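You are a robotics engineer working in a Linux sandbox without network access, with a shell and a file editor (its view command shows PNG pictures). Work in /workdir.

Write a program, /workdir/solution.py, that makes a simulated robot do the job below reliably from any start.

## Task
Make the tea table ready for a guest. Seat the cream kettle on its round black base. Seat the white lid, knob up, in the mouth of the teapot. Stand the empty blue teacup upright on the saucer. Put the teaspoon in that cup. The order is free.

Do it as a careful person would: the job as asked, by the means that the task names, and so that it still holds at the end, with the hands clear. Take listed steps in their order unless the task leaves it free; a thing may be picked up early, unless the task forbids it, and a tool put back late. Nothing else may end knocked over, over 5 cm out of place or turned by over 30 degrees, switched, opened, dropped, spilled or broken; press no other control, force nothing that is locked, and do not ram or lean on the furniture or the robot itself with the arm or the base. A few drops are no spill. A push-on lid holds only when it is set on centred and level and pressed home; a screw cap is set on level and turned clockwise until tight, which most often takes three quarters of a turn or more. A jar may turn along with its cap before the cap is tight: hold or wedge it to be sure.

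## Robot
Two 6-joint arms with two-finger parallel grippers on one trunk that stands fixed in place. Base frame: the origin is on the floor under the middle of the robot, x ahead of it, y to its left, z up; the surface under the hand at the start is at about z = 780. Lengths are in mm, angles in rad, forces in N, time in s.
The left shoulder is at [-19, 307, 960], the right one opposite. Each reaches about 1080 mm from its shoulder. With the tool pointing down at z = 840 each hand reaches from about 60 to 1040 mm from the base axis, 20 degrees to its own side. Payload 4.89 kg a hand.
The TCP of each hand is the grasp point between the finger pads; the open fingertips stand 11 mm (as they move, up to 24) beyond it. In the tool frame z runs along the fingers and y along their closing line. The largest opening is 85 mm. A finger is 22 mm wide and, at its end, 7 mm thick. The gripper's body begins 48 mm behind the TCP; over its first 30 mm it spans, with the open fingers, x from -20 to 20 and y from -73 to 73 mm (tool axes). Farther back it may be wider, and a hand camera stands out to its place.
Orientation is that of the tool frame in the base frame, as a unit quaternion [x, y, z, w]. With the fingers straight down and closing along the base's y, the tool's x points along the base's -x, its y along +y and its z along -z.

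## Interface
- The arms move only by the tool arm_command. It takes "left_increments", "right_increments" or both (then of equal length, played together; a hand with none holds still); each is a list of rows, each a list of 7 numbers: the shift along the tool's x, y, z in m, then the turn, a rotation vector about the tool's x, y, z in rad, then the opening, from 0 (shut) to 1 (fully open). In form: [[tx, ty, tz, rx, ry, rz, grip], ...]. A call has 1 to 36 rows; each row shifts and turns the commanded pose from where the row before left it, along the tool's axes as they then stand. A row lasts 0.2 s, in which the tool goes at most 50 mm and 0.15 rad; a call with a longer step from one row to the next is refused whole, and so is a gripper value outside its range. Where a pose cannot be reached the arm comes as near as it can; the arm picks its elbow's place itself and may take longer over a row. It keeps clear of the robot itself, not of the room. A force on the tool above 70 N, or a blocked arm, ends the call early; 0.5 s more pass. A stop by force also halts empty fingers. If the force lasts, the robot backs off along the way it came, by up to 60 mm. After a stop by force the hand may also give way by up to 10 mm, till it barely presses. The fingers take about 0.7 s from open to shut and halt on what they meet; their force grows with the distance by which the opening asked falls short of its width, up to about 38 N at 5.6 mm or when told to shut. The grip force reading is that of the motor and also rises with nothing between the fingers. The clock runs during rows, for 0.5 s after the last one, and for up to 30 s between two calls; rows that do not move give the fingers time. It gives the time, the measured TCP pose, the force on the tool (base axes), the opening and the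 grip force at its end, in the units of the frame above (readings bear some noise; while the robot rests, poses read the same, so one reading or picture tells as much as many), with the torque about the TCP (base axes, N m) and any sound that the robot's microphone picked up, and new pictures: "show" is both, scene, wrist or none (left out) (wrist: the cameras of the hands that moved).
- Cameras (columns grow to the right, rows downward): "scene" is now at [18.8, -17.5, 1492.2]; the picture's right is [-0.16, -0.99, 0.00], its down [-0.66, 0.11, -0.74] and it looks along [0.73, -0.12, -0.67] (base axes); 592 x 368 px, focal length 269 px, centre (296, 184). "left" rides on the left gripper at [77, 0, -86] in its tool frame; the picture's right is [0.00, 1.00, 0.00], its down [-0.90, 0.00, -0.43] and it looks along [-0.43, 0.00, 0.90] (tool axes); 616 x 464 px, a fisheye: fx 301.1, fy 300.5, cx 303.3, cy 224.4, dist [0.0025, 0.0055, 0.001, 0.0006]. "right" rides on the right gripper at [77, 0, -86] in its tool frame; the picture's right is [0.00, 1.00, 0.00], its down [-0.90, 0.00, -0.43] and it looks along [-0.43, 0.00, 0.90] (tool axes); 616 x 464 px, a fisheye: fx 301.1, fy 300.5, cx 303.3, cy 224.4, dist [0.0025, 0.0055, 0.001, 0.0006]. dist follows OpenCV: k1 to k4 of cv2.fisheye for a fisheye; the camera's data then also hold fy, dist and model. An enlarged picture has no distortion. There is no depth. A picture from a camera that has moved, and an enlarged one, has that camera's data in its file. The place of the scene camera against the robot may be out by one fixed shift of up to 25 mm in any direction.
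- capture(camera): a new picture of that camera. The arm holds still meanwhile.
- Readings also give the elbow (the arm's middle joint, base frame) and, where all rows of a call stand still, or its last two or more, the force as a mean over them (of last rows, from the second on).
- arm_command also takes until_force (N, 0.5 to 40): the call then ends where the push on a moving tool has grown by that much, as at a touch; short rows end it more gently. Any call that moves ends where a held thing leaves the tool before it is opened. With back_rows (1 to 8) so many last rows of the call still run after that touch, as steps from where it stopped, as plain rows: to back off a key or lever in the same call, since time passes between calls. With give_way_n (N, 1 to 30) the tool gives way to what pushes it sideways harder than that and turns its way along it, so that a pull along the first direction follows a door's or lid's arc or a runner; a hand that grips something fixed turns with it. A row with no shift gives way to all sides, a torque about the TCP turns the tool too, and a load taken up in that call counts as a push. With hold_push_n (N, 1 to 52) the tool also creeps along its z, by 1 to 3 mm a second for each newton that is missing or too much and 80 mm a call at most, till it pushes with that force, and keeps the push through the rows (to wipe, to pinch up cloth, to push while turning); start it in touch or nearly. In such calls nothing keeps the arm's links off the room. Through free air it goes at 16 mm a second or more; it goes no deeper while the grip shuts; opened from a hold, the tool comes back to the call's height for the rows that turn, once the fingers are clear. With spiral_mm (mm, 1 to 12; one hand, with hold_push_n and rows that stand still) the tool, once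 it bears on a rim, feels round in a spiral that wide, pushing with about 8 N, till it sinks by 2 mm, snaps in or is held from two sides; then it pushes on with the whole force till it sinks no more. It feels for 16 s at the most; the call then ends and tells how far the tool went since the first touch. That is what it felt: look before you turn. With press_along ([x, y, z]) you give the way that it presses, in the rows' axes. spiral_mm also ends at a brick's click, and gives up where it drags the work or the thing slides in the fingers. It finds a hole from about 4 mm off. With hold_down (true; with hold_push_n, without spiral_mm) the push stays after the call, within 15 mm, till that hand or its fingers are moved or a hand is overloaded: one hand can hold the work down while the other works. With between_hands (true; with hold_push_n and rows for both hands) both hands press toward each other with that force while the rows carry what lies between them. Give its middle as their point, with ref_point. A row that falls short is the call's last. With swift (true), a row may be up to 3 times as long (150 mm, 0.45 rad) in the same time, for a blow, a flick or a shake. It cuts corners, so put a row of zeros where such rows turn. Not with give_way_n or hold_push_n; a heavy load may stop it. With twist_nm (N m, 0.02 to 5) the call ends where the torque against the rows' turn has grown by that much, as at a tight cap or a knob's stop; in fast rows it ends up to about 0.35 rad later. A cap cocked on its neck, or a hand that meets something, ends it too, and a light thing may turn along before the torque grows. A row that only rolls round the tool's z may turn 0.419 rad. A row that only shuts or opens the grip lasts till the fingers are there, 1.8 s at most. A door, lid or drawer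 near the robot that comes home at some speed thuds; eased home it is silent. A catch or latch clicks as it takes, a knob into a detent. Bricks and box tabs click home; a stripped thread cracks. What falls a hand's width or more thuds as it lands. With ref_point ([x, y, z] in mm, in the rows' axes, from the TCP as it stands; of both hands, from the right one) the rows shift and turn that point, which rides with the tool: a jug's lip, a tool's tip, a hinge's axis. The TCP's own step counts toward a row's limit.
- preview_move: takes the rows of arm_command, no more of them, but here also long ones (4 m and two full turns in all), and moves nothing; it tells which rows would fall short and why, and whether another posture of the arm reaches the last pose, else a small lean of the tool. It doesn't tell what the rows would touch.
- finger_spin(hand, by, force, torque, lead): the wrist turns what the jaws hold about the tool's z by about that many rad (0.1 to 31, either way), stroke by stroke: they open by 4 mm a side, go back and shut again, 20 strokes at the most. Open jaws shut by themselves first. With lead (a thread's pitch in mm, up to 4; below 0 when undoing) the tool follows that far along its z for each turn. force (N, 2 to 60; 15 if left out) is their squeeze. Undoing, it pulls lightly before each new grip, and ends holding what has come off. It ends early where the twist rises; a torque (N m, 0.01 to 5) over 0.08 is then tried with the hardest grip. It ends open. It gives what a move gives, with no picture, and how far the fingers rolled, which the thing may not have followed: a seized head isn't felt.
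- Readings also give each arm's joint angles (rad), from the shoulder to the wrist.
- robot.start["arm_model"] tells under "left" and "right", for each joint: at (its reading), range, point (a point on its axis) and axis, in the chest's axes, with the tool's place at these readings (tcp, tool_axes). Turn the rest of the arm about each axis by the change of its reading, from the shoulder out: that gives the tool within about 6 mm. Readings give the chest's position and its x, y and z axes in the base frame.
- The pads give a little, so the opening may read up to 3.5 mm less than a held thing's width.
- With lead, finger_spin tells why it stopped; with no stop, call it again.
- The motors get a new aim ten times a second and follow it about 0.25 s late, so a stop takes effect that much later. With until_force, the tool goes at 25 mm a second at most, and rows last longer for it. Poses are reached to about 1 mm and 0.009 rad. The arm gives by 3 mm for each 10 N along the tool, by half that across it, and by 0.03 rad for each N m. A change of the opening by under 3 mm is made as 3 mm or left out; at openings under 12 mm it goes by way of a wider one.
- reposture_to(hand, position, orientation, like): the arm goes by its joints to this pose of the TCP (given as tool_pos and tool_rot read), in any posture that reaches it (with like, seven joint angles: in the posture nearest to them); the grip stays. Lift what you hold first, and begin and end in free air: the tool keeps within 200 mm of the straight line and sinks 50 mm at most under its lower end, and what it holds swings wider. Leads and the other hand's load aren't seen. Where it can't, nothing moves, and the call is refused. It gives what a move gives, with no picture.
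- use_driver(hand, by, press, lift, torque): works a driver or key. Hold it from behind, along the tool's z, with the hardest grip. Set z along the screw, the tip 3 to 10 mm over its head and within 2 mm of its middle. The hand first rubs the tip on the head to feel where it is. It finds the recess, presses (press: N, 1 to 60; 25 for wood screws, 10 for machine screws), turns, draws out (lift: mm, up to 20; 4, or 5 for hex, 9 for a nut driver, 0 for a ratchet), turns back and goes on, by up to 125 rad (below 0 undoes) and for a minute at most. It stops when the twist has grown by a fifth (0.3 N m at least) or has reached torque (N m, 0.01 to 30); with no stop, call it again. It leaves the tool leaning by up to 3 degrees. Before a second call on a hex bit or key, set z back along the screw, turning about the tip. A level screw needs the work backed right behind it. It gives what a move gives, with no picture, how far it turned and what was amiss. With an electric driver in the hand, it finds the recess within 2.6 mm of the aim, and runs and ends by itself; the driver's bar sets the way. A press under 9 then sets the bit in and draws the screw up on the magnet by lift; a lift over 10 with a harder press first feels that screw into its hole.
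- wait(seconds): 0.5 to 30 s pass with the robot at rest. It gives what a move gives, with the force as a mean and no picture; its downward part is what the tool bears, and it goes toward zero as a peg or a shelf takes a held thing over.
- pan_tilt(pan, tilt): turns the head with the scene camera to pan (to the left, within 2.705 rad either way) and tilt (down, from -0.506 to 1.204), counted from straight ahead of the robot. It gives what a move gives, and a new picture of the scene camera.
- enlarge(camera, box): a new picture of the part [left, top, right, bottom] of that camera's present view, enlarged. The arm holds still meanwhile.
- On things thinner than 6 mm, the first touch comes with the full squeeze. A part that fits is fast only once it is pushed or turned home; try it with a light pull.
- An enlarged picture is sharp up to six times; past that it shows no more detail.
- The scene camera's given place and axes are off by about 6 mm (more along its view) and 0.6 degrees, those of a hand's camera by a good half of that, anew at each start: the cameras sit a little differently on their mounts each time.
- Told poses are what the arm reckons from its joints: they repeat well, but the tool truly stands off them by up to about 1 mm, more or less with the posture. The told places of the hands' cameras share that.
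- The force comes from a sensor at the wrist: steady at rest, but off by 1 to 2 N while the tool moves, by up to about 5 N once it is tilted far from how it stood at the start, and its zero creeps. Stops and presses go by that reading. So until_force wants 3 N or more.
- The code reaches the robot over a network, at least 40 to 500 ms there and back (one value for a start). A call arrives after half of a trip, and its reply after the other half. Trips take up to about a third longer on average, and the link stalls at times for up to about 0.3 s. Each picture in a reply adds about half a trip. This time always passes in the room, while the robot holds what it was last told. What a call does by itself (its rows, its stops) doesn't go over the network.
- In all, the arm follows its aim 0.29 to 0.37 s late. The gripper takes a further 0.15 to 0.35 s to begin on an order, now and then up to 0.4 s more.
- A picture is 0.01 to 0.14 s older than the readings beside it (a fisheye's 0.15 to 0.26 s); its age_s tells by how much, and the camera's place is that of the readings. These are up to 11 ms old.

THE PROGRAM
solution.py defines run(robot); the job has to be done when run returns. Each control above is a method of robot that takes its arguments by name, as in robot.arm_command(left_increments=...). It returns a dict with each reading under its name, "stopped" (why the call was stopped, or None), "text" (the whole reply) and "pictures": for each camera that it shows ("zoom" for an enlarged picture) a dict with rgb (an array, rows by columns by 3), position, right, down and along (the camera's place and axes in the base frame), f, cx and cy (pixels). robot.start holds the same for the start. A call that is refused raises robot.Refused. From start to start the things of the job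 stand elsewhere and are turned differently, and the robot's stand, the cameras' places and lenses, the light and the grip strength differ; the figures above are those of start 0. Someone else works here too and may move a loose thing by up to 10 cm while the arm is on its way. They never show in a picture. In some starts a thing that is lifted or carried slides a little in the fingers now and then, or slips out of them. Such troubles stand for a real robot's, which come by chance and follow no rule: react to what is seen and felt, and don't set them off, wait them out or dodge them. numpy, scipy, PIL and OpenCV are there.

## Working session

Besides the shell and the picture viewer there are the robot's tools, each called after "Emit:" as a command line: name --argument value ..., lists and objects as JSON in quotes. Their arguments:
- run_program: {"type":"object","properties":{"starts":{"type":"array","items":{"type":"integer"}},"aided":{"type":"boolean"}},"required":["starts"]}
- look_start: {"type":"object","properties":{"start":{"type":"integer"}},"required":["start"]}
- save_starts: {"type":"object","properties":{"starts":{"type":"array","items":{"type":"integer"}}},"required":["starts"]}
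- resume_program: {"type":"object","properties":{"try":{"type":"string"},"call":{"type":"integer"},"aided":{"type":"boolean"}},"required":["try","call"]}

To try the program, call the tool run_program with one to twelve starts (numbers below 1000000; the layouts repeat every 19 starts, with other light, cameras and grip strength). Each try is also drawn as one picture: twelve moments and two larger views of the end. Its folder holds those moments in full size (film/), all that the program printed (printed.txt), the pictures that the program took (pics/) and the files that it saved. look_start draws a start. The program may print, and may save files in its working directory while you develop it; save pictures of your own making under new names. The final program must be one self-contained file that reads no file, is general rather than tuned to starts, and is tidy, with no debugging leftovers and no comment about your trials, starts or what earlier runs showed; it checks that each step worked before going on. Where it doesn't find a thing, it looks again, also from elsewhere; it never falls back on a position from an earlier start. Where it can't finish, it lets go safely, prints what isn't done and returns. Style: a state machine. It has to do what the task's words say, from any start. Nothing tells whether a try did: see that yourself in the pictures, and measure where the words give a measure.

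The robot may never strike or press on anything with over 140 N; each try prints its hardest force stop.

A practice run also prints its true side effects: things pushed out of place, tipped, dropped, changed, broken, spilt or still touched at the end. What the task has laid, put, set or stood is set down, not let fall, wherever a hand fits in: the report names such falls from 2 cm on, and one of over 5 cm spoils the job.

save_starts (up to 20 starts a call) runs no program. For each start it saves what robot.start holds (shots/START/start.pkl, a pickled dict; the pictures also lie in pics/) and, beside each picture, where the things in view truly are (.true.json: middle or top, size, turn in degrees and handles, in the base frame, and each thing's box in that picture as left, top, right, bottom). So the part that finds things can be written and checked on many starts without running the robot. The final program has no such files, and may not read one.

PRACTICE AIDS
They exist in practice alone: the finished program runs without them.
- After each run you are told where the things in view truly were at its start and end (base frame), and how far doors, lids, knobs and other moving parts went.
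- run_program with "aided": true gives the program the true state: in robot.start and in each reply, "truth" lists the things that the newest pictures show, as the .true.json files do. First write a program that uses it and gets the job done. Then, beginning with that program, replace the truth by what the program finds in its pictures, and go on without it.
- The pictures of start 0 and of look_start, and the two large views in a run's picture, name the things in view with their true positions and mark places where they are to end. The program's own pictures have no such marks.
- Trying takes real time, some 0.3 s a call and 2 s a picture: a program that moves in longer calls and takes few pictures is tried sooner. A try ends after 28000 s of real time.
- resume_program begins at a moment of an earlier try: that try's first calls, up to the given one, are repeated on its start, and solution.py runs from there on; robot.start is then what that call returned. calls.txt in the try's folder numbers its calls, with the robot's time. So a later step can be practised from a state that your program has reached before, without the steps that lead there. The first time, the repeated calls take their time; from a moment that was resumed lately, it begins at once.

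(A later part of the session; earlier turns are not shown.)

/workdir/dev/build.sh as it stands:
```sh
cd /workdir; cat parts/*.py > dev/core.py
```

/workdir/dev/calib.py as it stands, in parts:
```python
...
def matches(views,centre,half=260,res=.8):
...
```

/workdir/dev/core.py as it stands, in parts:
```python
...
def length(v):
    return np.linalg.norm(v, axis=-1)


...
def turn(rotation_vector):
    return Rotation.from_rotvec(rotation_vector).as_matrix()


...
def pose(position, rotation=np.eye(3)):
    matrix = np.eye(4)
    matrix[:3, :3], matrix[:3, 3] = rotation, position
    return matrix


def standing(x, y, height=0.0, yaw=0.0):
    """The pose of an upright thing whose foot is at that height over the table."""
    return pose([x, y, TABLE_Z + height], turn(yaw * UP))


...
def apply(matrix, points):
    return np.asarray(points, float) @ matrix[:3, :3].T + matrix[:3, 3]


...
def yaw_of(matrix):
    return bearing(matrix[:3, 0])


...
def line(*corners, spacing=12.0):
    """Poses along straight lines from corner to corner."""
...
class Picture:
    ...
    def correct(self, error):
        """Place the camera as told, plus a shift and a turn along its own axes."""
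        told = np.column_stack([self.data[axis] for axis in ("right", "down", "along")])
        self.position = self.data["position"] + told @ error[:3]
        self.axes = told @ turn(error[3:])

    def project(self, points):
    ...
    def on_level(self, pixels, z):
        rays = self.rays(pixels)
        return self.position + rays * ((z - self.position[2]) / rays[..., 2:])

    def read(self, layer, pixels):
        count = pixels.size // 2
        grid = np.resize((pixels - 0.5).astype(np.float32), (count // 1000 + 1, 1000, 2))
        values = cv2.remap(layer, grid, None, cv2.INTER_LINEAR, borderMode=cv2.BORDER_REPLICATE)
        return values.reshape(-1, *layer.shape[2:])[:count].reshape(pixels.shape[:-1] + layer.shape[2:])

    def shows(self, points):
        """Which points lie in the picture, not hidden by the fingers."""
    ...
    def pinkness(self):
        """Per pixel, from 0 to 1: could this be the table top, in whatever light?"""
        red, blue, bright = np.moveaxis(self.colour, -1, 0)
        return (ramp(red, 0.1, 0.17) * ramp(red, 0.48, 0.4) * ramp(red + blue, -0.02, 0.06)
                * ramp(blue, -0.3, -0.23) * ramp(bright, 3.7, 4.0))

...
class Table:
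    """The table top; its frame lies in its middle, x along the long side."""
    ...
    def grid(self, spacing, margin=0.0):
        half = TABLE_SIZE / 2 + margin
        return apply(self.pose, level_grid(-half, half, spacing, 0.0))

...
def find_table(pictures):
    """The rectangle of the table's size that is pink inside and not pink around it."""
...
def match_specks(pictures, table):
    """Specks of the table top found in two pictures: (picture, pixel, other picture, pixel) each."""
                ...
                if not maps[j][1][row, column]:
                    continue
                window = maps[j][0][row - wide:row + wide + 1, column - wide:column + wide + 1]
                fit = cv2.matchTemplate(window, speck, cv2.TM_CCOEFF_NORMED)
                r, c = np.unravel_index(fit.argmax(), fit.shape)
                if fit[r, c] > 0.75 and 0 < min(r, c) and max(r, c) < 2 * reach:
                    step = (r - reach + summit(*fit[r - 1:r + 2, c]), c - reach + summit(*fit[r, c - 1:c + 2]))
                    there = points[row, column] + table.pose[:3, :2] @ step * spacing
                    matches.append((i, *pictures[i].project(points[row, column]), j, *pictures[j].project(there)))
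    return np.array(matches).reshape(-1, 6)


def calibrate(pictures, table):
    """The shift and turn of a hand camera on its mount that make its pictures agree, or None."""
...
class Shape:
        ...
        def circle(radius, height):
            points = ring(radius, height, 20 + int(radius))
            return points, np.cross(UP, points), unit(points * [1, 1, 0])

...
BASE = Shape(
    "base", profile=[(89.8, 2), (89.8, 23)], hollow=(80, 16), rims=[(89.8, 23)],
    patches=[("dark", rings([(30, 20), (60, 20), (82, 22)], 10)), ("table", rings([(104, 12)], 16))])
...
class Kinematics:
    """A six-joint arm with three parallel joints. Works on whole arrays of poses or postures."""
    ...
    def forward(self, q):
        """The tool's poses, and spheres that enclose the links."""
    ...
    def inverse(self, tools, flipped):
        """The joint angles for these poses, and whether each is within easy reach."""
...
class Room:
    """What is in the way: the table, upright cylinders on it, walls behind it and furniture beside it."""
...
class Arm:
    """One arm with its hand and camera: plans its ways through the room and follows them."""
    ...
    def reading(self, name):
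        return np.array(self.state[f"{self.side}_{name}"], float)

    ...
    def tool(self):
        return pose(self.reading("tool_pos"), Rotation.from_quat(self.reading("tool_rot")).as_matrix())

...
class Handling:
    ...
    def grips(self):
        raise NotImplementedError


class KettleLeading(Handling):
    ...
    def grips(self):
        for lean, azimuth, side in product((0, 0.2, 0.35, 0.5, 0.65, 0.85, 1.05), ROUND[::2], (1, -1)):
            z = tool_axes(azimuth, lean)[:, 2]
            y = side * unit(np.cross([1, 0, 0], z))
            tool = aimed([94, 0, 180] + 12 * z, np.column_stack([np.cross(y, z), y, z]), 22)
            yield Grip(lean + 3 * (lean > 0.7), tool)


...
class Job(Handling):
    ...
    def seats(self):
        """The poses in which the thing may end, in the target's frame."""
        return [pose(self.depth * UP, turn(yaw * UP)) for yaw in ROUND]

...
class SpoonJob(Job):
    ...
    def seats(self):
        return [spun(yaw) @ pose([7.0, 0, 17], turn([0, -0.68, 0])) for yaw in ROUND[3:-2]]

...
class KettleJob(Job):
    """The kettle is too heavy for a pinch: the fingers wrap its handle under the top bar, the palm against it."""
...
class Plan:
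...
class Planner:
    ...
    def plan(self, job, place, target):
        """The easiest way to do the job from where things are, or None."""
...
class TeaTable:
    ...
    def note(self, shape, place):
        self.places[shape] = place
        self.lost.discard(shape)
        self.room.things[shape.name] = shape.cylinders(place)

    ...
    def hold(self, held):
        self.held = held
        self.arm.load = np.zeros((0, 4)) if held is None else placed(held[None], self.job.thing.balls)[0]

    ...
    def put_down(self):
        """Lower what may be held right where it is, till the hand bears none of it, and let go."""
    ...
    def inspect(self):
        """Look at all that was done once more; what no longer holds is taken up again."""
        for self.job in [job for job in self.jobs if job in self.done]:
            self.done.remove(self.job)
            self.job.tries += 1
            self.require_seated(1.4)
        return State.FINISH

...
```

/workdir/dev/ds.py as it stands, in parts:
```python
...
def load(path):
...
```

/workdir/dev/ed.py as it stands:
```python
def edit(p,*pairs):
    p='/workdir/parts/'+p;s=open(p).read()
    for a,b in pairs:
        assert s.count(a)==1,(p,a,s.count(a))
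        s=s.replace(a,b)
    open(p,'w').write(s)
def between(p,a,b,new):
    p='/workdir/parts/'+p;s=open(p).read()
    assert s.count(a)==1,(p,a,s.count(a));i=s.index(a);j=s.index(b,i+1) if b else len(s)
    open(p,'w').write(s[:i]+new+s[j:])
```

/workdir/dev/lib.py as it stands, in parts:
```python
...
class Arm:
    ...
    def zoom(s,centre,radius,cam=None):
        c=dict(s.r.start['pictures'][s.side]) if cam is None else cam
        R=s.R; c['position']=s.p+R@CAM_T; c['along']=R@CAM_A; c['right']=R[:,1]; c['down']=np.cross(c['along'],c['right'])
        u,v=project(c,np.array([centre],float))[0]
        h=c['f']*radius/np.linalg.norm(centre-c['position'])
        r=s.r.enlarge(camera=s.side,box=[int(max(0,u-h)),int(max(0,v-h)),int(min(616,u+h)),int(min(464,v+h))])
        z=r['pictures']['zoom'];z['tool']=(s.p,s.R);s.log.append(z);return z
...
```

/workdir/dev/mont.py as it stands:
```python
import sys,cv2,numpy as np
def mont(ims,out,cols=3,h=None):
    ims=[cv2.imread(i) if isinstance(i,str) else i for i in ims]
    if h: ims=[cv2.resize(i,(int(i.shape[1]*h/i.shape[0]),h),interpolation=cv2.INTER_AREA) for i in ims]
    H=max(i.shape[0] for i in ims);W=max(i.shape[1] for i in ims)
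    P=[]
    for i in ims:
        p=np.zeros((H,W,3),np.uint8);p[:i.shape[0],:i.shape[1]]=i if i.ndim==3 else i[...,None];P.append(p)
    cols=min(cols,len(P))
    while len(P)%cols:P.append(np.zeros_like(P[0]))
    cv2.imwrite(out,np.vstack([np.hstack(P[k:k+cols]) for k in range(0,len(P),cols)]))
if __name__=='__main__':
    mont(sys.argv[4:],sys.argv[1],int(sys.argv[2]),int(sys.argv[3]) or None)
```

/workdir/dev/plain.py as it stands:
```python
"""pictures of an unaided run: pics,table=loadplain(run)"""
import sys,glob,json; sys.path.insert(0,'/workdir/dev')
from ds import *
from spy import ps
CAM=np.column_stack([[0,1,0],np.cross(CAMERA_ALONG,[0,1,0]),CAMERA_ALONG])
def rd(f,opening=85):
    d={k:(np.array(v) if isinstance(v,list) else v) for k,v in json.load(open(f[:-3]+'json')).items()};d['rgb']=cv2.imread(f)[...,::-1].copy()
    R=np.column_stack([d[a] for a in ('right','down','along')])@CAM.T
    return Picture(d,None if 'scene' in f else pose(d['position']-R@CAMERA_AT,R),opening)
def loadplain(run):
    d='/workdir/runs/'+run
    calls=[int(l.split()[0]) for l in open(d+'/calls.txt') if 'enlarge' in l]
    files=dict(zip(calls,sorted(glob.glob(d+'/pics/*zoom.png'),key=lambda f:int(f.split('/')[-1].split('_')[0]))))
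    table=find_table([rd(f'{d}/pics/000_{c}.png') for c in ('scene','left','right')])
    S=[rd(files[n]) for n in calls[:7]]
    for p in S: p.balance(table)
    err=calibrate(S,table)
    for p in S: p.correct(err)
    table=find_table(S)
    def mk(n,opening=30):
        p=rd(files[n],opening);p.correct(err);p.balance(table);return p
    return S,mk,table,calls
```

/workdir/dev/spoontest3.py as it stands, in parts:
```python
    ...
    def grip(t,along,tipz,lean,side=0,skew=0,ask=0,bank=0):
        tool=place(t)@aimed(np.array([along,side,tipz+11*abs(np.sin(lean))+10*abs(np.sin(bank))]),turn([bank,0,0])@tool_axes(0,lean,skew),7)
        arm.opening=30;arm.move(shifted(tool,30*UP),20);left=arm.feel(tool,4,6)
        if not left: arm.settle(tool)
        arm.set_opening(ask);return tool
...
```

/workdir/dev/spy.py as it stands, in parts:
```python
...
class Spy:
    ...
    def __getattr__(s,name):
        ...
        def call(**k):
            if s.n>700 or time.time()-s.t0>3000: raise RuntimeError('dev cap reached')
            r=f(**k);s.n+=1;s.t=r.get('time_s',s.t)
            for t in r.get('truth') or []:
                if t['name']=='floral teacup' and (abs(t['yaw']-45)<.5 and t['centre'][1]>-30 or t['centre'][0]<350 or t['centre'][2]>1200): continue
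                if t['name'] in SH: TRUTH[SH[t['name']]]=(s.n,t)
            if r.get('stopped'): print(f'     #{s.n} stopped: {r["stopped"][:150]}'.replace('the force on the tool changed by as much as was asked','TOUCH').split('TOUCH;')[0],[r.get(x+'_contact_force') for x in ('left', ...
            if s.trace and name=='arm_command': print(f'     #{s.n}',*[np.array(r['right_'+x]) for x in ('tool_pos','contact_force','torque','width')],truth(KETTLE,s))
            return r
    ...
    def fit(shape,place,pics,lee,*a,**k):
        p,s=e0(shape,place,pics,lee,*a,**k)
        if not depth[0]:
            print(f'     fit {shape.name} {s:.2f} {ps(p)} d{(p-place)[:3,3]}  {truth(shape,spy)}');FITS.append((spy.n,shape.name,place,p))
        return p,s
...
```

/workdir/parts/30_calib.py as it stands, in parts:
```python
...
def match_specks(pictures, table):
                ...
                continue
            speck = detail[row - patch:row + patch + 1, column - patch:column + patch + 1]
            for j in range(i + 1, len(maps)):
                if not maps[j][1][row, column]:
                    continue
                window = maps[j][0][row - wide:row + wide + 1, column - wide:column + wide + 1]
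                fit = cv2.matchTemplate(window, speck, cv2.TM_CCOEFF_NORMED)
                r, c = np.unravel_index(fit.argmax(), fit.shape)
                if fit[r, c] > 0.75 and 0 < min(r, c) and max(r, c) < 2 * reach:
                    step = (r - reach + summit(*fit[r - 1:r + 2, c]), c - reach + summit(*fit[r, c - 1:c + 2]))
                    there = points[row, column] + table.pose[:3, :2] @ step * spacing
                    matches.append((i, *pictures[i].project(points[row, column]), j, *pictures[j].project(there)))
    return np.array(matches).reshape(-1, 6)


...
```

```bash
cd /workdir; cat > dev/t_cal.py <<'E'
import sys; sys.path.insert(0,'/workdir/dev')
from plain import *
import core
for d in sorted(glob.glob('/workdir/runs/'+sys.argv[1])):
    files=sorted(glob.glob(d+'/pics/*zoom.png'))
    table=find_table([rd(f'{d}/pics/000_{c}.png') for c in ('scene','left','right')])
    for k in range(int(sys.argv[2]) if len(sys.argv)>2 else 1):
        S=[rd(f) for f in files[7*k:7*k+7]]
        m=match_specks(S,table)
        def mis():
            return np.array([(S[int(a[0])].on_level(a[1:3],840)-S[int(a[3])].on_level(a[4:6],840))[:2] for a in m]).reshape(-1,2)
        m0=mis();err=calibrate(S,table)
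        print(d.split('/')[-1],table.pose[:2,3],f'{np.degrees(yaw_of(table.pose)):.0f} matches',len(m),f'raw {np.median(length(m0)):.1f} p90 {np.percentile(np.abs(m0).max(1),90):.1f} after {np.median(np.abs(mis())):.2f} pink',np.round([p.pinkness().mean() for p in S],1).mean().round(2),None if err is None else err*[1,1,1,1000,1000,1000])
E
python dev/t_cal.py 041_start331 3; python dev/t_cal.py '041*'; python dev/t_cal.py '035*'; python - <<'E'
import cv2,glob,numpy as np
f=sorted(glob.glob('/workdir/runs/041_start331/pics/*zoom.png'))[:8]
I=[cv2.resize(cv2.imread(x),(380,380)) for x in f]
cv2.imwrite('/tmp/v1.png',np.vstack([np.hstack(I[:4]),np.hstack(I[4:])]))
E
```

```text
041_start331 [ 781.1 -219.8] -44 matches 535 raw 5.8 p90 9.8 after 1.03 pink 0.44 None
041_start331 [ 781.1 -219.8] -44 matches 552 raw 6.6 p90 10.4 after 1.07 pink 0.4 None
041_start331 [ 781.1 -219.8] -44 matches 495 raw 6.7 p90 10.2 after 0.83 pink 0.43 None
041_start328 [ 783.5 -222. ] -46 matches 624 raw 2.9 p90 9.4 after 0.44 pink 0.43 [ 2.   1.4  1.4  4.5 -5.2 -6.5]
041_start329 [ 783.4 -229. ] -46 matches 557 raw 3.3 p90 5.4 after 0.20 pink 0.39 [-2.   3.1 -3.3 -0.5  3.9 -0.2]
041_start330 [700.8 445.9] -2 matches 670 raw 2.7 p90 7.8 after 0.29 pink 0.41 [-0.4 -2.6  2.7 -1.6  2.  -2.7]
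041_start331 [ 781.1 -219.8] -44 matches 535 raw 5.8 p90 9.8 after 1.03 pink 0.44 None
041_start332 [ 787.5 -220.5] -46 matches 457 raw 2.3 p90 6.0 after 0.38 pink 0.4 [-1.   1.8 -0.6  3.3 -1.9  0.8]
041_start333 [ 789.9 -228.3] -46 matches 405 raw 7.3 p90 11.6 after 0.54 pink 0.43 [ 3.1 -2.5 -4.6 -3.9  2.8  2.6]
041_start334 [ 781.3 -219.9] -46 matches 617 raw 3.3 p90 7.6 after 0.23 pink 0.46 [ 0.7  1.1  1.2  7.9 -1.2  1. ]
041_start335 [ 787.  -225.6] -45 matches 607 raw 5.0 p90 8.6 after 0.35 pink 0.44 [ 3.2  3.7 -9.4  3.8 -8.  -2.3]
041_start336 [ 784.3 -233.9] -46 matches 500 raw 7.0 p90 11.7 after 0.49 pink 0.44 [  1.4  -0.7 -14.8  -5.9  -2.9  -5.1]
041_start337 [ 777.9 -223.5] -46 matches 541 raw 9.9 p90 13.9 after 0.35 pink 0.43 [ 1.2  7.7  3.4  1.2 -4.8  5.1]
041_start338 [ 787.7 -220.6] -45 matches 420 raw 4.1 p90 7.9 after 0.46 pink 0.4 [ 0.   1.8  1.7  2.3 -3.5 -6.4]
041_start339 [ 790.4 -222. ] -44 matches 619 raw 5.6 p90 8.8 after 0.41 pink 0.39 [ 2.   1.7 -3.3 -6.8 -1.7  2.6]
035_start315 [ 787.  -225.6] -45 matches 548 raw 5.6 p90 8.4 after 0.27 pink 0.43 [ 0.8  2.9 -1.7 -2.6  2.5  2.1]
035_start316 [ 783.4 -229. ] -46 matches 653 raw 5.0 p90 7.4 after 0.23 pink 0.44 [-0.1  3.6 -4.5 -3.   2.9 -6.8]
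035_start322 [ 777.2 -219.9] -46 matches 612 raw 3.2 p90 8.5 after 0.35 pink 0.43 [ 0.1  1.7 -1.8  0.1  4.   0. ]
035_start323 [ 787.  -225.6] -45 matches 538 raw 3.3 p90 6.8 after 0.32 pink 0.43 [ 1.2  0.2 -4.9  0.9 -1.7  1.2]
035_start324 [ 787.5 -220.5] -46 matches 561 raw 5.0 p90 9.1 after 0.26 pink 0.43 [ 4.4 -2.7  4.   3.3 -4.3 -1. ]
035_start325 [ 783.4 -229.1] -45 matches 512 raw 5.9 p90 9.5 after 0.27 pink 0.4 [ 0.4 -1.6 -4.8 -1.2  4.6  5.8]
035_start326 [ 775.7 -225.5] -47 matches 492 raw 3.9 p90 6.8 after 0.21 pink 0.4 [ 2.7  0.   0.6 -1.2  0.7 -1.9]
035_start327 [ 779.2 -229.1] -46 matches 503 raw 4.5 p90 8.6 after 0.75 pink 0.46 [ 3.8  3.  -1.  -0.5 -5.2 -1.4]
```

View /tmp/v1.png

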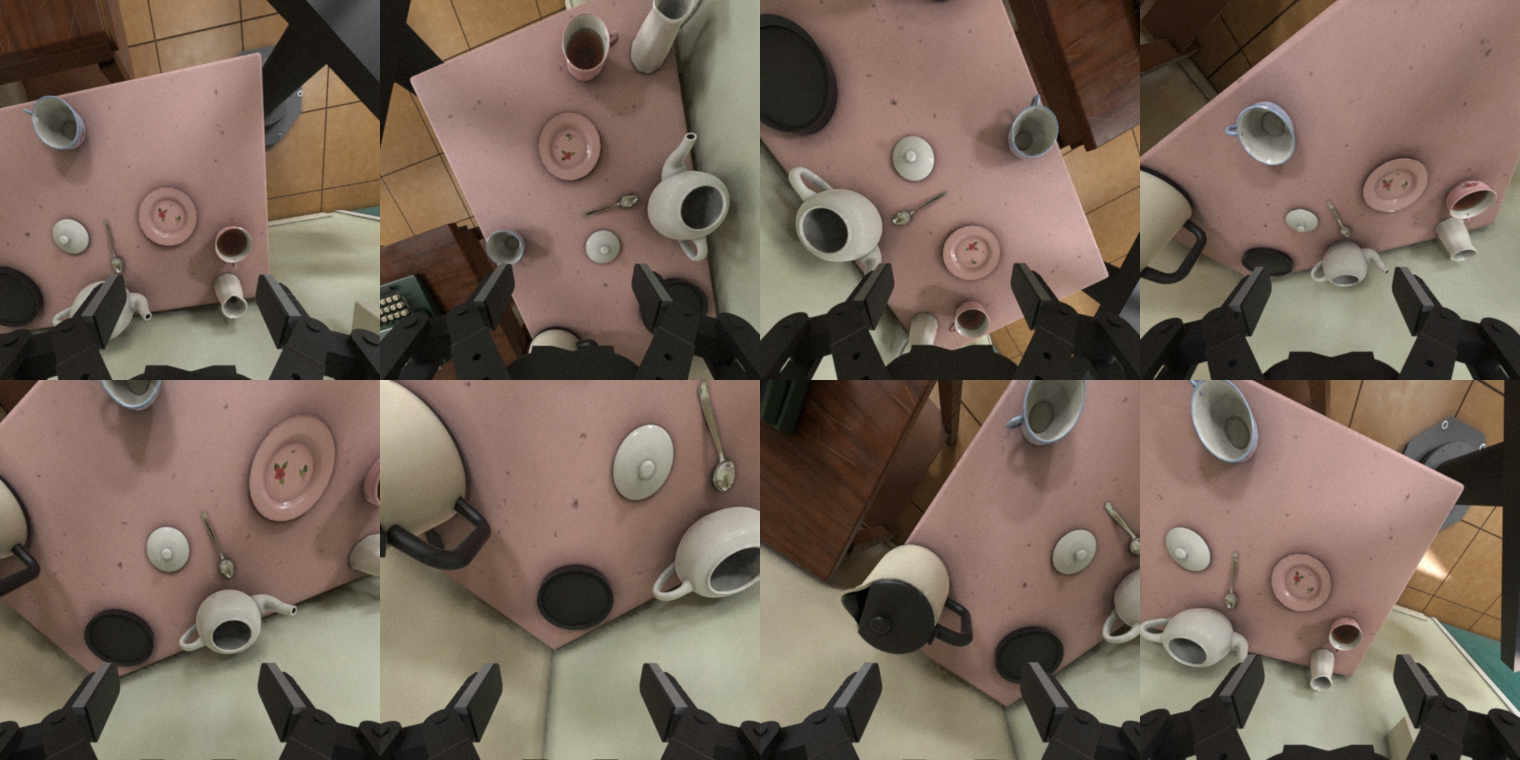

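```bash
cd /workdir; cat > dev/t_cal2.py <<'E'
import sys,pickle; sys.path.insert(0,'/workdir/dev')
from plain import *
st=pickle.load(open('/workdir/shots/0/start.pkl','rb'));K=Kinematics(st,'right')
for name in sys.argv[1:]:
    d=glob.glob('/workdir/runs/'+name)[0]
    files=sorted(glob.glob(d+'/pics/*zoom.png'))
    table=find_table([rd(f'{d}/pics/000_{c}.png') for c in ('scene','left','right')])
    S=[rd(f) for f in files[:7]];m=match_specks(S,table);F=[p.data['f'] for p in S]
    Q=K.inverse(np.array([p.tool for p in S]),False)[0];T0=K.forward(Q)[0]
    for label,mask in (('cam',[0]*10),('+f',[1]+[0]*9),('+tilt',[0,1,1]+[0]*7),('+z',[0,0,0,1]+[0]*6),('+joints',[0]*4+[1]*6)):
        sp=np.r_[4,4,4,.006,.006,.006,np.array([.01,.004,.004,2]+[.003]*6)*mask]
        def mis(x):
            e=x*sp;P=np.zeros((2,len(m),3));D=K.forward(Q+e[10:])[0]@np.linalg.inv(T0)
            for i,p in enumerate(S):
                p.correct(e[:6]);p.data['f']=F[i]*(1+e[6]);W=pose([780,-220,840-e[9]],turn([e[7],e[8],0]))@pose([-780,220,-840])@D[i]
                p.position=apply(W,p.position);p.axes=W[:3,:3]@p.axes
                for s,seen in enumerate((m[:,:3],m[:,3:])):
                    o=seen[:,0]==i;P[s,o]=p.on_level(seen[o,1:],840)
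            return np.r_[(P[0]-P[1])[:,:2].ravel(),.5*x]
        x=least_squares(mis,np.zeros(16),loss='soft_l1',f_scale=.7).x;x=least_squares(mis,x,loss='cauchy',f_scale=.5).x
        e=x*sp*[1,1,1,1e3,1e3,1e3,1e3,1e3,1e3,1,1e3,1e3,1e3,1e3,1e3,1e3]
        print(name,label,f'{np.median(np.abs(mis(x))):.2f}',e[sp>0])
E
python dev/t_cal2.py 041_start331 035_start327 041_start336 041_start335 041_start333 041_start329
```

```text
041_start331 cam 0.97 [ 1.   6.  -4.   0.3 -3.3  3.1]
041_start331 +f 0.96 [ 1.   6.1 -3.6  0.4 -3.2  3.1 -0.8]
041_start331 +tilt 1.03 [ 0.6  5.7 -3.7 -0.3 -2.8  3.5 -5.6  0.1]
041_start331 +z 0.96 [ 0.9  5.9 -3.8  0.2 -3.2  3.1 -0.3]
041_start331 +joints 0.82 [   1.3    6.2   -3.8    1.    -3.8    1.6 -542.1   -1.1    0.7    0.6   -1.4    0.7]
035_start327 cam 0.73 [ 3.8  3.  -1.  -0.5 -5.2 -1.4]
035_start327 +f 0.73 [ 3.8  3.  -1.2 -0.6 -5.2 -1.4  0.4]
035_start327 +tilt 0.74 [ 4.1  3.9 -0.7  1.5 -5.8 -1.8  1.9 -6.7]
035_start327 +z 0.68 [ 3.7  2.9 -0.7 -0.5 -5.  -1.7 -0.6]
035_start327 +joints 0.54 [ 3.6  3.3 -0.8  0.7 -4.8 -0.5 -0.   1.1 -2.1  0.8  0.6  0.3]
041_start336 cam 0.48 [  1.4  -0.7 -14.8  -5.9  -2.9  -5.1]
041_start336 +f 0.48 [  1.4  -0.8 -15.1  -6.   -2.9  -5.1   0.7]
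041_start336 +tilt 0.46 [  1.3  -0.3 -14.6  -5.1  -2.8  -5.   -0.4  -3.1]
041_start336 +z 0.48 [  1.4  -0.7 -14.8  -5.9  -2.9  -5.1   0. ]
041_start336 +joints 0.45 [  1.5  -0.1 -14.5  -4.2  -3.2  -5.    0.5  -2.1   2.5   3.   -0.7  -0.3]
041_start335 cam 0.35 [ 3.2  3.7 -9.4  3.8 -8.  -2.3]
041_start335 +f 0.34 [ 3.2  3.9 -8.7  4.3 -7.9 -2.3 -1.6]
041_start335 +tilt 0.35 [ 3.4  4.  -9.3  4.5 -8.2 -2.4  1.2 -3.4]
041_start335 +z 0.32 [ 3.2  3.2 -8.9  3.4 -7.9 -2.7 -0.8]
041_start335 +joints 0.25 [ 2.9  3.4 -8.9  3.9 -7.2 -1.5  0.2 -0.3 -1.1  0.6  1.2  0.1]
041_start333 cam 0.53 [ 3.1 -2.5 -4.6 -3.9  2.8  2.6]
041_start333 +f 0.54 [ 3.2 -2.9 -6.3 -4.8  2.6  2.5  4.2]
041_start333 +tilt 0.55 [ 3.1 -2.1 -4.4 -3.   2.9  2.5  2.4 -5.7]
041_start333 +z 0.45 [ 3.3 -1.9 -5.2 -3.3  2.6  2.5  0.9]
041_start333 +joints 0.46 [ 2.9 -1.4 -4.6 -1.5  3.3  2.6 -0.5 -1.6  3.4  4.7 -0.   0.3]
041_start329 cam 0.20 [-2.   3.1 -3.3 -0.5  3.9 -0.2]
041_start329 +f 0.19 [-2.1  3.1 -2.8 -0.4  4.  -0.2 -1. ]
041_start329 +tilt 0.18 [-2.2  3.2 -3.2 -0.4  4.1 -0.  -1.8 -0.2]
041_start329 +z 0.18 [-2.   3.1 -3.5 -0.6  3.8 -0.1  0.3]
041_start329 +joints 0.15 [-2.   3.1 -3.1 -0.4  3.8 -0.  -0.  -1.2  1.6  0.9 -0.1 -0.4]
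```

```bash
cd /workdir; cat > dev/t_cal3.py <<'E'
import sys,pickle; sys.path.insert(0,'/workdir/dev')
from plain import *
for name in sys.argv[1:]:
    d=glob.glob('/workdir/runs/'+name)[0]
    files=sorted(glob.glob(d+'/pics/*zoom.png'))
    table=find_table([rd(f'{d}/pics/000_{c}.png') for c in ('scene','left','right')])
    S=[rd(f) for f in files[:7]];m=match_specks(S,table)
    for label,own in (('shift',[1,1,1,0,0,0]),('both',[1,1,1,.002,.002,.002])):
        def mis(x):
            e=x.reshape(-1,6);P=np.zeros((2,len(m),3))
            for i,p in enumerate(S):
                p.correct(e[0]*[4,4,4,.006,.006,.006]+e[i+1]*own)
                for s,seen in enumerate((m[:,:3],m[:,3:])):
                    o=seen[:,0]==i;P[s,o]=p.on_level(seen[o,1:],840)
            return np.r_[(P[0]-P[1])[:,:2].ravel(),.5*x]
        x=least_squares(mis,np.zeros(48),loss='soft_l1',f_scale=.7).x
        e=x.reshape(-1,6)
        print(name,label,f'{np.median(np.abs(mis(x))):.2f}',e[0]*[4,4,4,6,6,6]);print('  ',*(e[1:]*own*[1,1,1,1e3,1e3,1e3])[:,:3 if label=='shift' else 6])
E
python dev/t_cal3.py 041_start331 035_start327 041_start336 041_start329
```

```text
041_start331 shift 0.08 [   2.6 -118.1  366.5    0.7   -1.9   -8.7]
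   [-216.3   33.6   66.3] [-0.7 81.9 47.7] [-0.3 -0.4 -3.2] [-31.3  15.3  35.4] [   1.5 -110.6  -12.5] [ 129.8 -181.7 -137.3] [ 254.4 -120.9    0.2]
041_start331 both 0.08 [   2.6 -117.9  366.     0.9   -2.3   -7.8]
   [-215.9   33.6   66.2   -0.    -0.2   -0.7] [-0.7 81.7 47.6 -0.1 -0.2  0.3] [-0.3 -0.4 -3.2  0.1 -0.1  1. ] [-31.2  15.3  35.4  -0.3   0.1  -2.1] [   1.5 -110.5  -12.5    0.2    0.1    0.3] [ 129.6 -181.5 -137.1    0.1    0.1    0.1] [ 254.  -120.8    0.2    0.2   -0.     0. ]
035_start327 shift 0.11 [   4.7 -113.1  354.7   -9.4   -4.8   -1. ]
   [-209.    25.7   65.2] [-0.4 76.2 46.5] [-0.2 -0.3 -1.2] [-32.2  10.4  35.7] [   1.  -111.   -11.3] [ 126.6 -179.3 -130.9] [ 245.3 -123.1   -0.2]
035_start327 both 0.11 [   4.7 -112.7  353.6   -8.8   -5.4   -0.2]
   [-208.3   25.5   65.1   -0.3   -1.5    0.5] [-0.4 75.9 46.3  0.3 -0.3  0.3] [-0.2 -0.3 -1.2  0.7 -0.6  0.1] [-32.1  10.2  35.6  -1.3   0.9  -1.5] [   1.  -110.7  -11.3    0.3    0.2    0.5] [ 126.3 -178.8 -130.6    0.2    0.     0.3] [ 244.6 -122.9   -0.2   -0.7    0.7   -0.4]
041_start336 shift 0.07 [   4.4 -115.   352.3   -4.3   -2.4   -1.5]
   [-212.1   32.9   66.6] [-0.3 75.8 46.9] [-0.3 -0.3 -0.7] [-28.4  12.2  36.9] [   0.8 -110.1  -10. ] [ 125.4 -181.  -134.3] [ 249.4 -124.6   -0.4]
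041_start336 both 0.08 [   4.4 -114.6  351.4   -3.8   -3.    -1. ]
   [-211.5   32.8   66.5   -0.1   -0.7    0.3] [-0.3 75.6 46.7 -0.2  0.   0.2] [-0.3 -0.3 -0.7  0.4 -0.6  0.1] [-28.4  12.1  36.8  -1.3   1.3  -1.7] [   0.8 -109.8  -10.     0.1   -0.4    0.5] [ 125.1 -180.6 -134.     0.2    0.     0.3] [ 248.8 -124.3   -0.4    0.4    0.    -0. ]
041_start329 shift 0.09 [  5.1 -96.  303.8  -1.8   3.6   1.3]
   [-180.5   21.4   55.9] [ 0.  62.8 40.9] [-0.2 -0.3 -0.2] [-26.6   9.9  31.9] [  0.4 -96.6  -9. ] [ 107.9 -155.2 -111.8] [ 213.3 -106.5   -1.2]
041_start329 both 0.09 [  4.8 -92.1 292.2  -1.9   2.9   1.3]
   [-173.3   20.6   54.1   -1.    -3.7    0.4] [ 0.  60.2 39.3 -0.4  4.7  1.3] [-0.2 -0.3 -0.2  1.5 -3.4 -0.9] [-25.7   9.4  30.9  -1.5   1.5  -0.9] [  0.5 -92.7  -8.5   0.4   0.3  -0.1] [ 103.8 -149.1 -107.4    0.7    0.5   -0. ] [ 205.3 -102.3   -1.1    0.2    0.2    0.4]
```

```bash
cd /workdir; python - <<'E'
s=open('dev/t_cal3.py').read()
s=s.replace("P=np.zeros((2,len(m),3))","P=np.zeros((2,len(m),3));H=np.zeros((2,len(m),1))").replace("P[s,o]=p.on_level(seen[o,1:],840)","P[s,o]=p.on_level(seen[o,1:],840);H[s,o]=p.position[2]-840")
s=s.replace("return np.r_[(P[0]-P[1])[:,:2].ravel(),.5*x]","r=((P[0]-P[1])*420/H.mean(0))[:,:2].ravel();return np.r_[np.sign(r)*.5*np.sqrt(np.log1p((r/.5)**2)),.5*x]").replace(",loss='soft_l1',f_scale=.7","")
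open('dev/t_cal3.py','w').write(s)
E
python dev/t_cal3.py 041_start331 035_start327 041_start336 041_start329
```

```text
041_start331 shift 0.70 [ 1.7  5.3 -2.7  1.3 -1.8 -3. ]
   [-0.4 -0.6 -1.3] [-1.3  1.  -0.6] [-0.3  0.6  0.3] [-0.7 -3.5  0.4] [0.1 0.2 0.1] [1.5 0.6 0.2] [1.2 1.9 0.7]
041_start331 both 0.62 [ 1.2  5.5 -2.5  1.3 -2.1 -3.3]
   [-0.1 -0.6 -0.2  1.5 -1.8  0.3] [-0.8  0.7 -0.3 -1.7 -0.8  1. ] [-0.4  0.   0.2  1.2  1.6  2.6] [ 0.5 -1.2  0.8  0.3 -2.1 -5.5] [-0.4 -0.  -0.3  0.3  0.6  0.5] [ 0.8  0.4 -0.4 -0.   1.5 -0.3] [ 0.4  1.   0.2 -1.4  0.8  1.1]
035_start327 shift 0.35 [ 3.7  3.3 -1.  -0.  -5.3 -1.4]
   [ 0.2 -0.1  0.2] [0.2 0.1 0. ] [ 0.   0.  -0.2] [-0.6  0.5 -0.1] [ 0.2 -0.2  0.1] [ 0.2  0.3 -0.1] [ 0.  -0.3  0. ]
035_start327 both 0.34 [ 3.7  3.4 -0.5 -0.8 -5.3 -1.4]
   [ 0.7 -0.2  0.7 -0.5 -1.9 -0.1] [ 0.   0.1 -0.2  0.6  2.2  0.8] [ 0.1 -0.  -0.5  1.3 -1.9 -0.4] [-0.5  0.6  0.3  0.2 -0.5 -0.3] [-0.2  0.   0.   0.   0.4  0.3] [-0.   0.  -0.3 -1.1  0.8 -0.1] [ 0.2 -0.3 -0.1 -0.6  0.4 -0.4]
041_start336 shift 0.32 [  1.2  -0.3 -14.   -4.8  -2.2  -5.3]
   [-0.5  0.1 -0.3] [ 0.2 -0.  -0. ] [-0.   0.1 -0.1] [-0.4  0.2 -0.6] [-0.  -0.   0.2] [ 0.3 -0.3 -0.2] [ 0.5 -0.   0.2]
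041_start336 both 0.31 [  1.2  -0.2 -13.6  -5.4  -3.2  -4. ]
   [-0.3  0.6  0.3  0.2 -0.9 -0.2] [ 0.3 -0.2 -0.2 -0.2  2.1  0.8] [ 0.3  0.  -0.2  1.4 -2.  -0.4] [-0.6  0.1 -0.2 -0.2  0.7 -0.9] [-0.  -0.3  0.  -1.1 -0.3 -0. ] [ 0.2 -0.2 -0.5 -0.6 -0.6  0. ] [ 0.2 -0.  -0.  -0.   0.8  0.2]
041_start329 shift 0.11 [-2.1  3.2 -3.  -0.2  4.8 -1.7]
   [-0.3 -0.2 -0.3] [-0.3 -0.1  0.2] [-0.1  0.1  0. ] [-0.4 -0.2 -0.2] [ 0.1  0.1 -0.1] [ 0.4  0.2 -0.1] [0.3 0.4 0.1]
041_start329 both 0.11 [-2.1  3.1 -2.8 -0.3  3.8 -0.5]
   [-0.1 -0.2  0.1 -0.5 -0.4 -0. ] [-0.3 -0.1  0.2 -0.7  1.1  0.4] [-0.1 -0.2 -0.1  0.2  0.6  0.2] [-0.1 -0.  -0.   0.2 -0.4 -0.5] [ 0.   0.3 -0.1  0.4 -0.2 -0.1] [ 0.1  0.2 -0.2  0.2  0.  -0.4] [ 0.4  0.2 -0.2  0.  -0.3  0.3]
```

```bash
cd /workdir; cat > dev/t_cal4.py <<'E'
import sys,pickle; sys.path.insert(0,'/workdir/dev')
from plain import *
O=[]
for name in sys.argv[1:]:
    d=glob.glob('/workdir/runs/'+name)[0]
    files=sorted(glob.glob(d+'/pics/*zoom.png'))
    table=find_table([rd(f'{d}/pics/000_{c}.png') for c in ('scene','left','right')])
    S=[rd(f) for f in files[:7]];m=match_specks(S,table);calibrate(S,table)
    G=table.grid(1.2);acc=0;w=1e-6
    for p in S[:3]+S[5:6]:
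        s=p.shows(G)[...,None];acc=acc+s*p.read(p.smooth,p.project(G));w=w+s
    I=np.ascontiguousarray((acc/w).transpose(1,0,2)[...,::-1].astype(np.uint8));Ti=np.linalg.inv(table.pose);o=apply(Ti,G[0,0])
    R=[]
    for a in m:
        A,B=S[int(a[0])].on_level(a[1:3],840),S[int(a[3])].on_level(a[4:6],840);r=length(A-B);R.append(r)
        px=lambda P:tuple(((apply(Ti,P)-o)[:2]/1.2).astype(int).tolist())
        cv2.line(I,px(A),px(A+2*(B-A)),(0,160,0) if r<1 else (255,0,0),1);cv2.circle(I,px(A),2,(0,160,0) if r<1 else (255,0,0),-1)
    print(name,np.histogram(R,[0,.3,.6,1,1.5,2,3,5,99])[0]);O.append(I)
cv2.imwrite('/tmp/v1.png',np.hstack(O))
E
python dev/t_cal4.py 041_start331 035_start327
```

```text
041_start331 [ 55  91  64  38  26  31  42 188]
035_start327 [ 55  95  62  64  39  18  35 135]
```

View /tmp/v1.png

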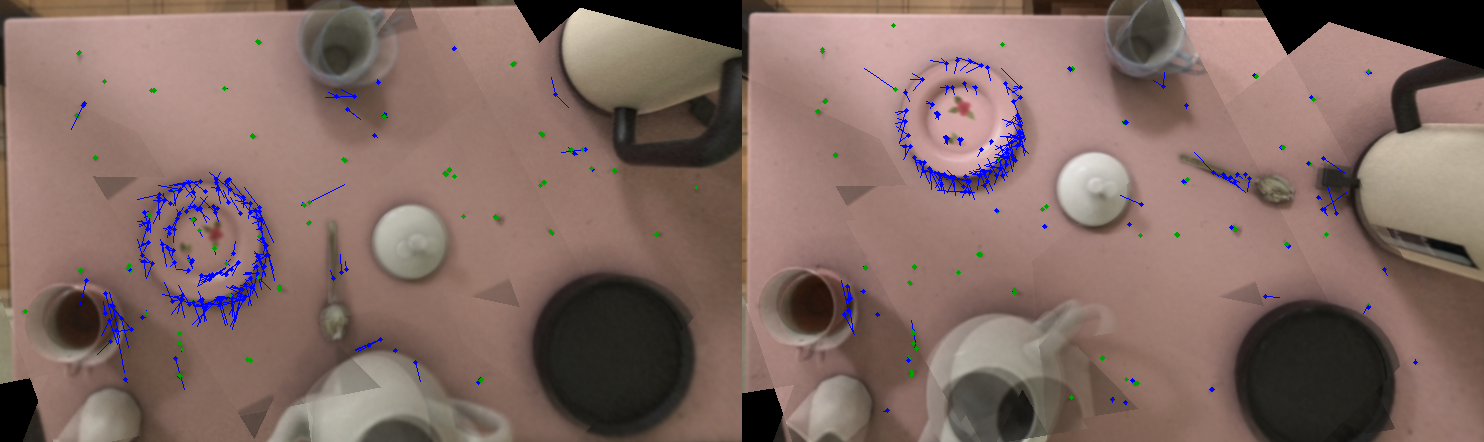

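```bash
cd /workdir; cat > dev/t_cal5.py <<'E'
import sys,pickle,inspect; sys.path.insert(0,'/workdir/dev')
from plain import *
import core
src=inspect.getsource(core.match_specks).replace("matches.append((i,","AREA.append((fit>0.6*fit[r,c]).sum());matches.append((i,")
AREA=core.AREA=[];exec(src,core.__dict__)
A=[];R=[]
for d in sorted(glob.glob('/workdir/runs/041*'))+sorted(glob.glob('/workdir/runs/035*')):
    files=sorted(glob.glob(d+'/pics/*zoom.png'))
    table=find_table([rd(f'{d}/pics/000_{c}.png') for c in ('scene','left','right')])
    S=[rd(f) for f in files[:7]];AREA.clear();m=core.match_specks(S,table);A+=AREA;calibrate(S,table)
    R+=[length(S[int(a[0])].on_level(a[1:3],840)-S[int(a[3])].on_level(a[4:6],840)) for a in m]
A,R=np.array(A),np.array(R);b=[0,15,20,25,30,35,40,50,60,80,120,999]
for lo,hi in zip(b,b[1:]):
    k=(A>=lo)&(A<hi);print(lo,hi,k.sum(),f'{(R[k]<1.5).mean():.2f}')
E
python dev/t_cal5.py
```

```text
0 15 6 1.00
15 20 190 0.96
20 25 904 0.96
25 30 1309 0.98
30 35 1237 0.98
35 40 916 0.97
40 50 1370 0.98
50 60 777 0.98
60 80 597 0.92
80 120 367 0.75
120 999 3298 0.19
```

```bash
cd /workdir; PYTHONPATH=dev python - <<'E'
from ed import *
edit('30_calib.py',
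("""                if fit[r, c] > 0.75 and 0 < min(r, c) and max(r, c) < 2 * reach:
""","""                pointed = (fit > 0.6 * fit[r, c]).sum() < 80  # A piece of an edge fits all along that edge.
                if fit[r, c] > 0.75 and pointed and 0 < min(r, c) and max(r, c) < 2 * reach:
"""))
E
sh dev/build.sh; (python dev/t_cal.py '0[23][90]_*' > /tmp/c1.txt &); python dev/t_cal.py '041*'; python dev/t_cal.py '035*' | awk '{print $1,$(NF-20)}' >/dev/null; sleep 20; grep -o "matches [0-9]*\|after [0-9.]*" /tmp/c1.txt | paste - - | awk '{printf "%s/%s ",$2,$4}'
```

```text
041_start328 [ 783.5 -222. ] -46 matches 335 raw 2.3 p90 3.4 after 0.22 pink 0.43 [ 2.1  1.6  1.4  4.8 -5.3 -6.5]
041_start329 [ 783.4 -229. ] -46 matches 418 raw 3.0 p90 4.3 after 0.14 pink 0.39 [-2.   3.1 -3.3 -0.5  3.9 -0.2]
041_start330 [700.8 445.9] -2 matches 525 raw 2.4 p90 3.4 after 0.24 pink 0.41 [-0.5 -2.5  2.7 -1.4  2.  -2.7]
041_start331 [ 781.1 -219.8] -44 matches 214 raw 5.5 p90 8.8 after 0.27 pink 0.44 [ 1.1  6.7 -4.   1.2 -3.5  3.2]
041_start332 [ 787.5 -220.5] -46 matches 301 raw 2.0 p90 2.9 after 0.25 pink 0.4 [-1.   1.9 -0.7  3.5 -1.9  0.9]
041_start333 [ 789.9 -228.3] -46 matches 230 raw 5.5 p90 9.0 after 0.24 pink 0.43 [ 3.1 -2.2 -4.6 -3.3  2.8  2.5]
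041_start334 [ 781.3 -219.9] -46 matches 463 raw 2.8 p90 4.2 after 0.16 pink 0.46 [ 0.6  1.1  1.2  7.9 -1.2  1.1]
041_start335 [ 787.  -225.6] -45 matches 451 raw 4.9 p90 7.9 after 0.25 pink 0.44 [ 3.2  3.8 -9.4  4.2 -8.  -2.2]
041_start336 [ 784.3 -233.9] -46 matches 277 raw 6.9 p90 10.6 after 0.26 pink 0.44 [  1.4  -0.6 -14.8  -5.8  -2.8  -5. ]
041_start337 [ 777.9 -223.5] -46 matches 329 raw 10.6 p90 14.1 after 0.21 pink 0.43 [ 1.2  7.8  3.4  1.4 -4.7  5.2]
041_start338 [ 787.7 -220.6] -45 matches 278 raw 3.8 p90 4.9 after 0.31 pink 0.4 [ 0.   1.9  1.6  2.5 -3.5 -6.4]
041_start339 [ 790.4 -222. ] -44 matches 332 raw 5.2 p90 7.3 after 0.19 pink 0.39 [ 2.1  1.9 -3.3 -6.5 -1.8  2.6]Traceback (most recent call last):
  File "/workdir/dev/t_cal.py", line 6, in <module>
    table=find_table([rd(f'{d}/pics/000_{c}.png') for c in ('scene','left','right')])
                      ~~^^^^^^^^^^^^^^^^^^^^^^^^^
  File "/workdir/dev/plain.py", line 7, in rd
    d={k:(np.array(v) if isinstance(v,list) else v) for k,v in json.load(open(f[:-3]+'json')).items()};d['rgb']=cv2.imread(f)[...,::-1].copy()
                                                                         ~~~~^^^^^^^^^^^^^^^
FileNotFoundError: [Errno 2] No such file or directory: '/workdir/runs/020_start14/pics/000_scene.json'
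```

```bash
cd /workdir; cat dev/pics.py; awk '{printf "%s:%d%s ",$1,$2,substr($4,1,1)}' runs/041_start335/calls.txt | cut -d' ' -f170-290; ls runs/041_start335/film
```

```text
"""montage of a run's zoom pictures between two times: python dev/pics.py 023_start112 t0 t1 [t0 t1 ...]"""
import sys,glob,cv2
from mont import mont
d='/workdir/runs/'+sys.argv[1];R=list(map(float,sys.argv[2:]))
calls=[l.split() for l in open(d+'/calls.txt') if 'enlarge' in l]
files=sorted(glob.glob(d+'/pics/*zoom.png'),key=lambda f:int(f.split('/')[-1].split('_')[0]));ims=[]
for c,f in zip(calls,files):
    if any(a<=float(c[1])<=b for a,b in zip(R[::2],R[1::2])):
        im=cv2.imread(f);s=min(320/im.shape[1],250/im.shape[0]);im=cv2.resize(im,None,fx=s,fy=s,interpolation=cv2.INTER_AREA);cv2.putText(im,f'#{c[0]} {c[1]}',(3,14),0,.5,(0,255,255),1);ims.append(im)
mont(ims,'/tmp/v1.png',4)
170:295a 171:296w 172:296e 173:301a 174:302a 175:303a 176:304a 177:312a 178:320a 179:326a 180:328a 181:332a 182:335a 183:336w 184:336e 185:339a 186:340w 187:340e 188:342a 189:345a 190:350r 191:353a 192:354w 193:354e 194:361a 195:362a 196:363a 197:365a 198:367a 199:369w 200:369e 201:371w 202:371e 203:374a 204:376a 205:378a 206:383a 207:386a 208:391r 209:394a 210:395w 211:395e 212:399a 213:400w 214:400e 215:401a 216:405a 217:410r 218:413a 219:414w 220:414e 221:420a 222:421a 223:423a 224:424a 225:427a 226:428w 227:429e 228:430w 229:431e 230:434a 231:436a 232:437a 233:438a 234:440a 235:444a 236:447a 237:452r 238:455a 239:456w 240:457e 241:460a 242:461w 243:461e 244:463a 245:466a 246:471r 247:474a 248:475w 249:475e 250:482a 251:483a 252:484a 253:485a 254:489a 255:490w 256:491e 257:497a 258:499w 259:499e 260:507a 261:508w 262:509e 263:510a 264:512a 265:516a 266:517w 267:517e 268:521a 269:526a 270:529a 271:534r 272:536a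 273:538w 274:538e 275:541a 276:542w 277:542e 278:544a 279:545w 280:546e 281:549a 282:550w 283:550e 284:553a 285:554w 286:554e 287:557a 
00_0s.png
01_24s.png
02_51s.png
03_80s.png
04_104s.png
05_136s.png
06_174s.png
07_220s.png
08_273s.png
09_369s.png
10_460s.png
11_558s.png
```

```bash
cd /workdir; (python dev/t_cal.py '029*' ; python dev/t_cal.py '030*' ) | grep -o "matches [0-9]*\|after [0-9.]*" | paste - - | awk '{printf "%s/%s ",$2,$4}'; cd dev; python pics.py 041_start335 350 492
```

```text
335/0.24 368/0.20 404/0.23 515/0.19 319/0.25 407/0.22 384/0.17 194/0.24 374/0.25 341/0.19 285/0.26 453/0.21 347/0.21 212/0.30 397/0.20 434/0.25 519/0.23 377/0.20 311/0.18 403/0.21 342/0.23 479/0.15 
```

View /tmp/v1.png

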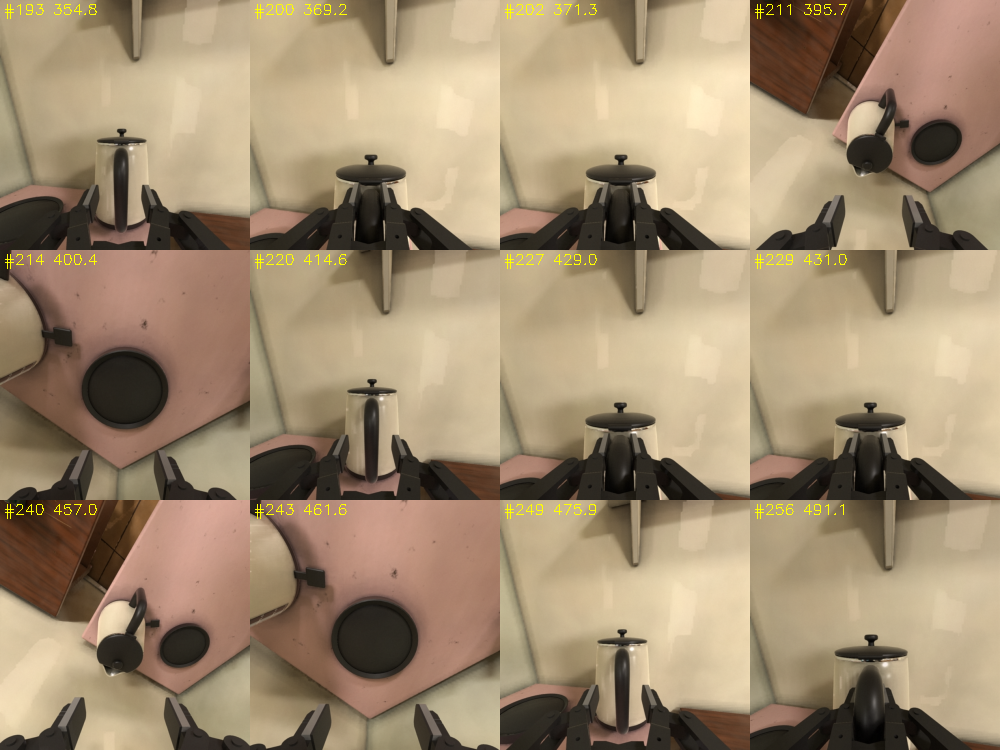

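```bash
cd /workdir; cat > dev/puttest.py <<'E'
import sys,pickle; sys.path.insert(0,'/workdir/dev')
from spy import *
def puttest(robot,base):
    spy=Spy(robot);spy.trace=True
    m=TeaTable(spy);m.room=Room(Table(785,-222,-np.pi/4));m.arm=Arm(spy,'right',m.room);m.arm.opening=0.0
    m.job=KettleJob();m.plan=Plan(next(m.job.grips()),m.job.seats()[0]);m.hold(np.linalg.inv(m.plan.grip.tool))
    m.note(BASE,standing(*base));m.way_out=95;m.tare=-0.5
    print(m.arm.tool[:3,3],m.arm.reading('contact_force'),m.arm.reading('torque'),m.arm.width)
    for _ in range(3):
        try: m.put_down();break
        except Trouble as t: print(t)
E
cat > solution.py <<'E'
import sys; sys.path.insert(0,'/workdir/dev')
from puttest import *
def run(robot): puttest(robot,(1018,-351))
E
```

```text
(no output)
```

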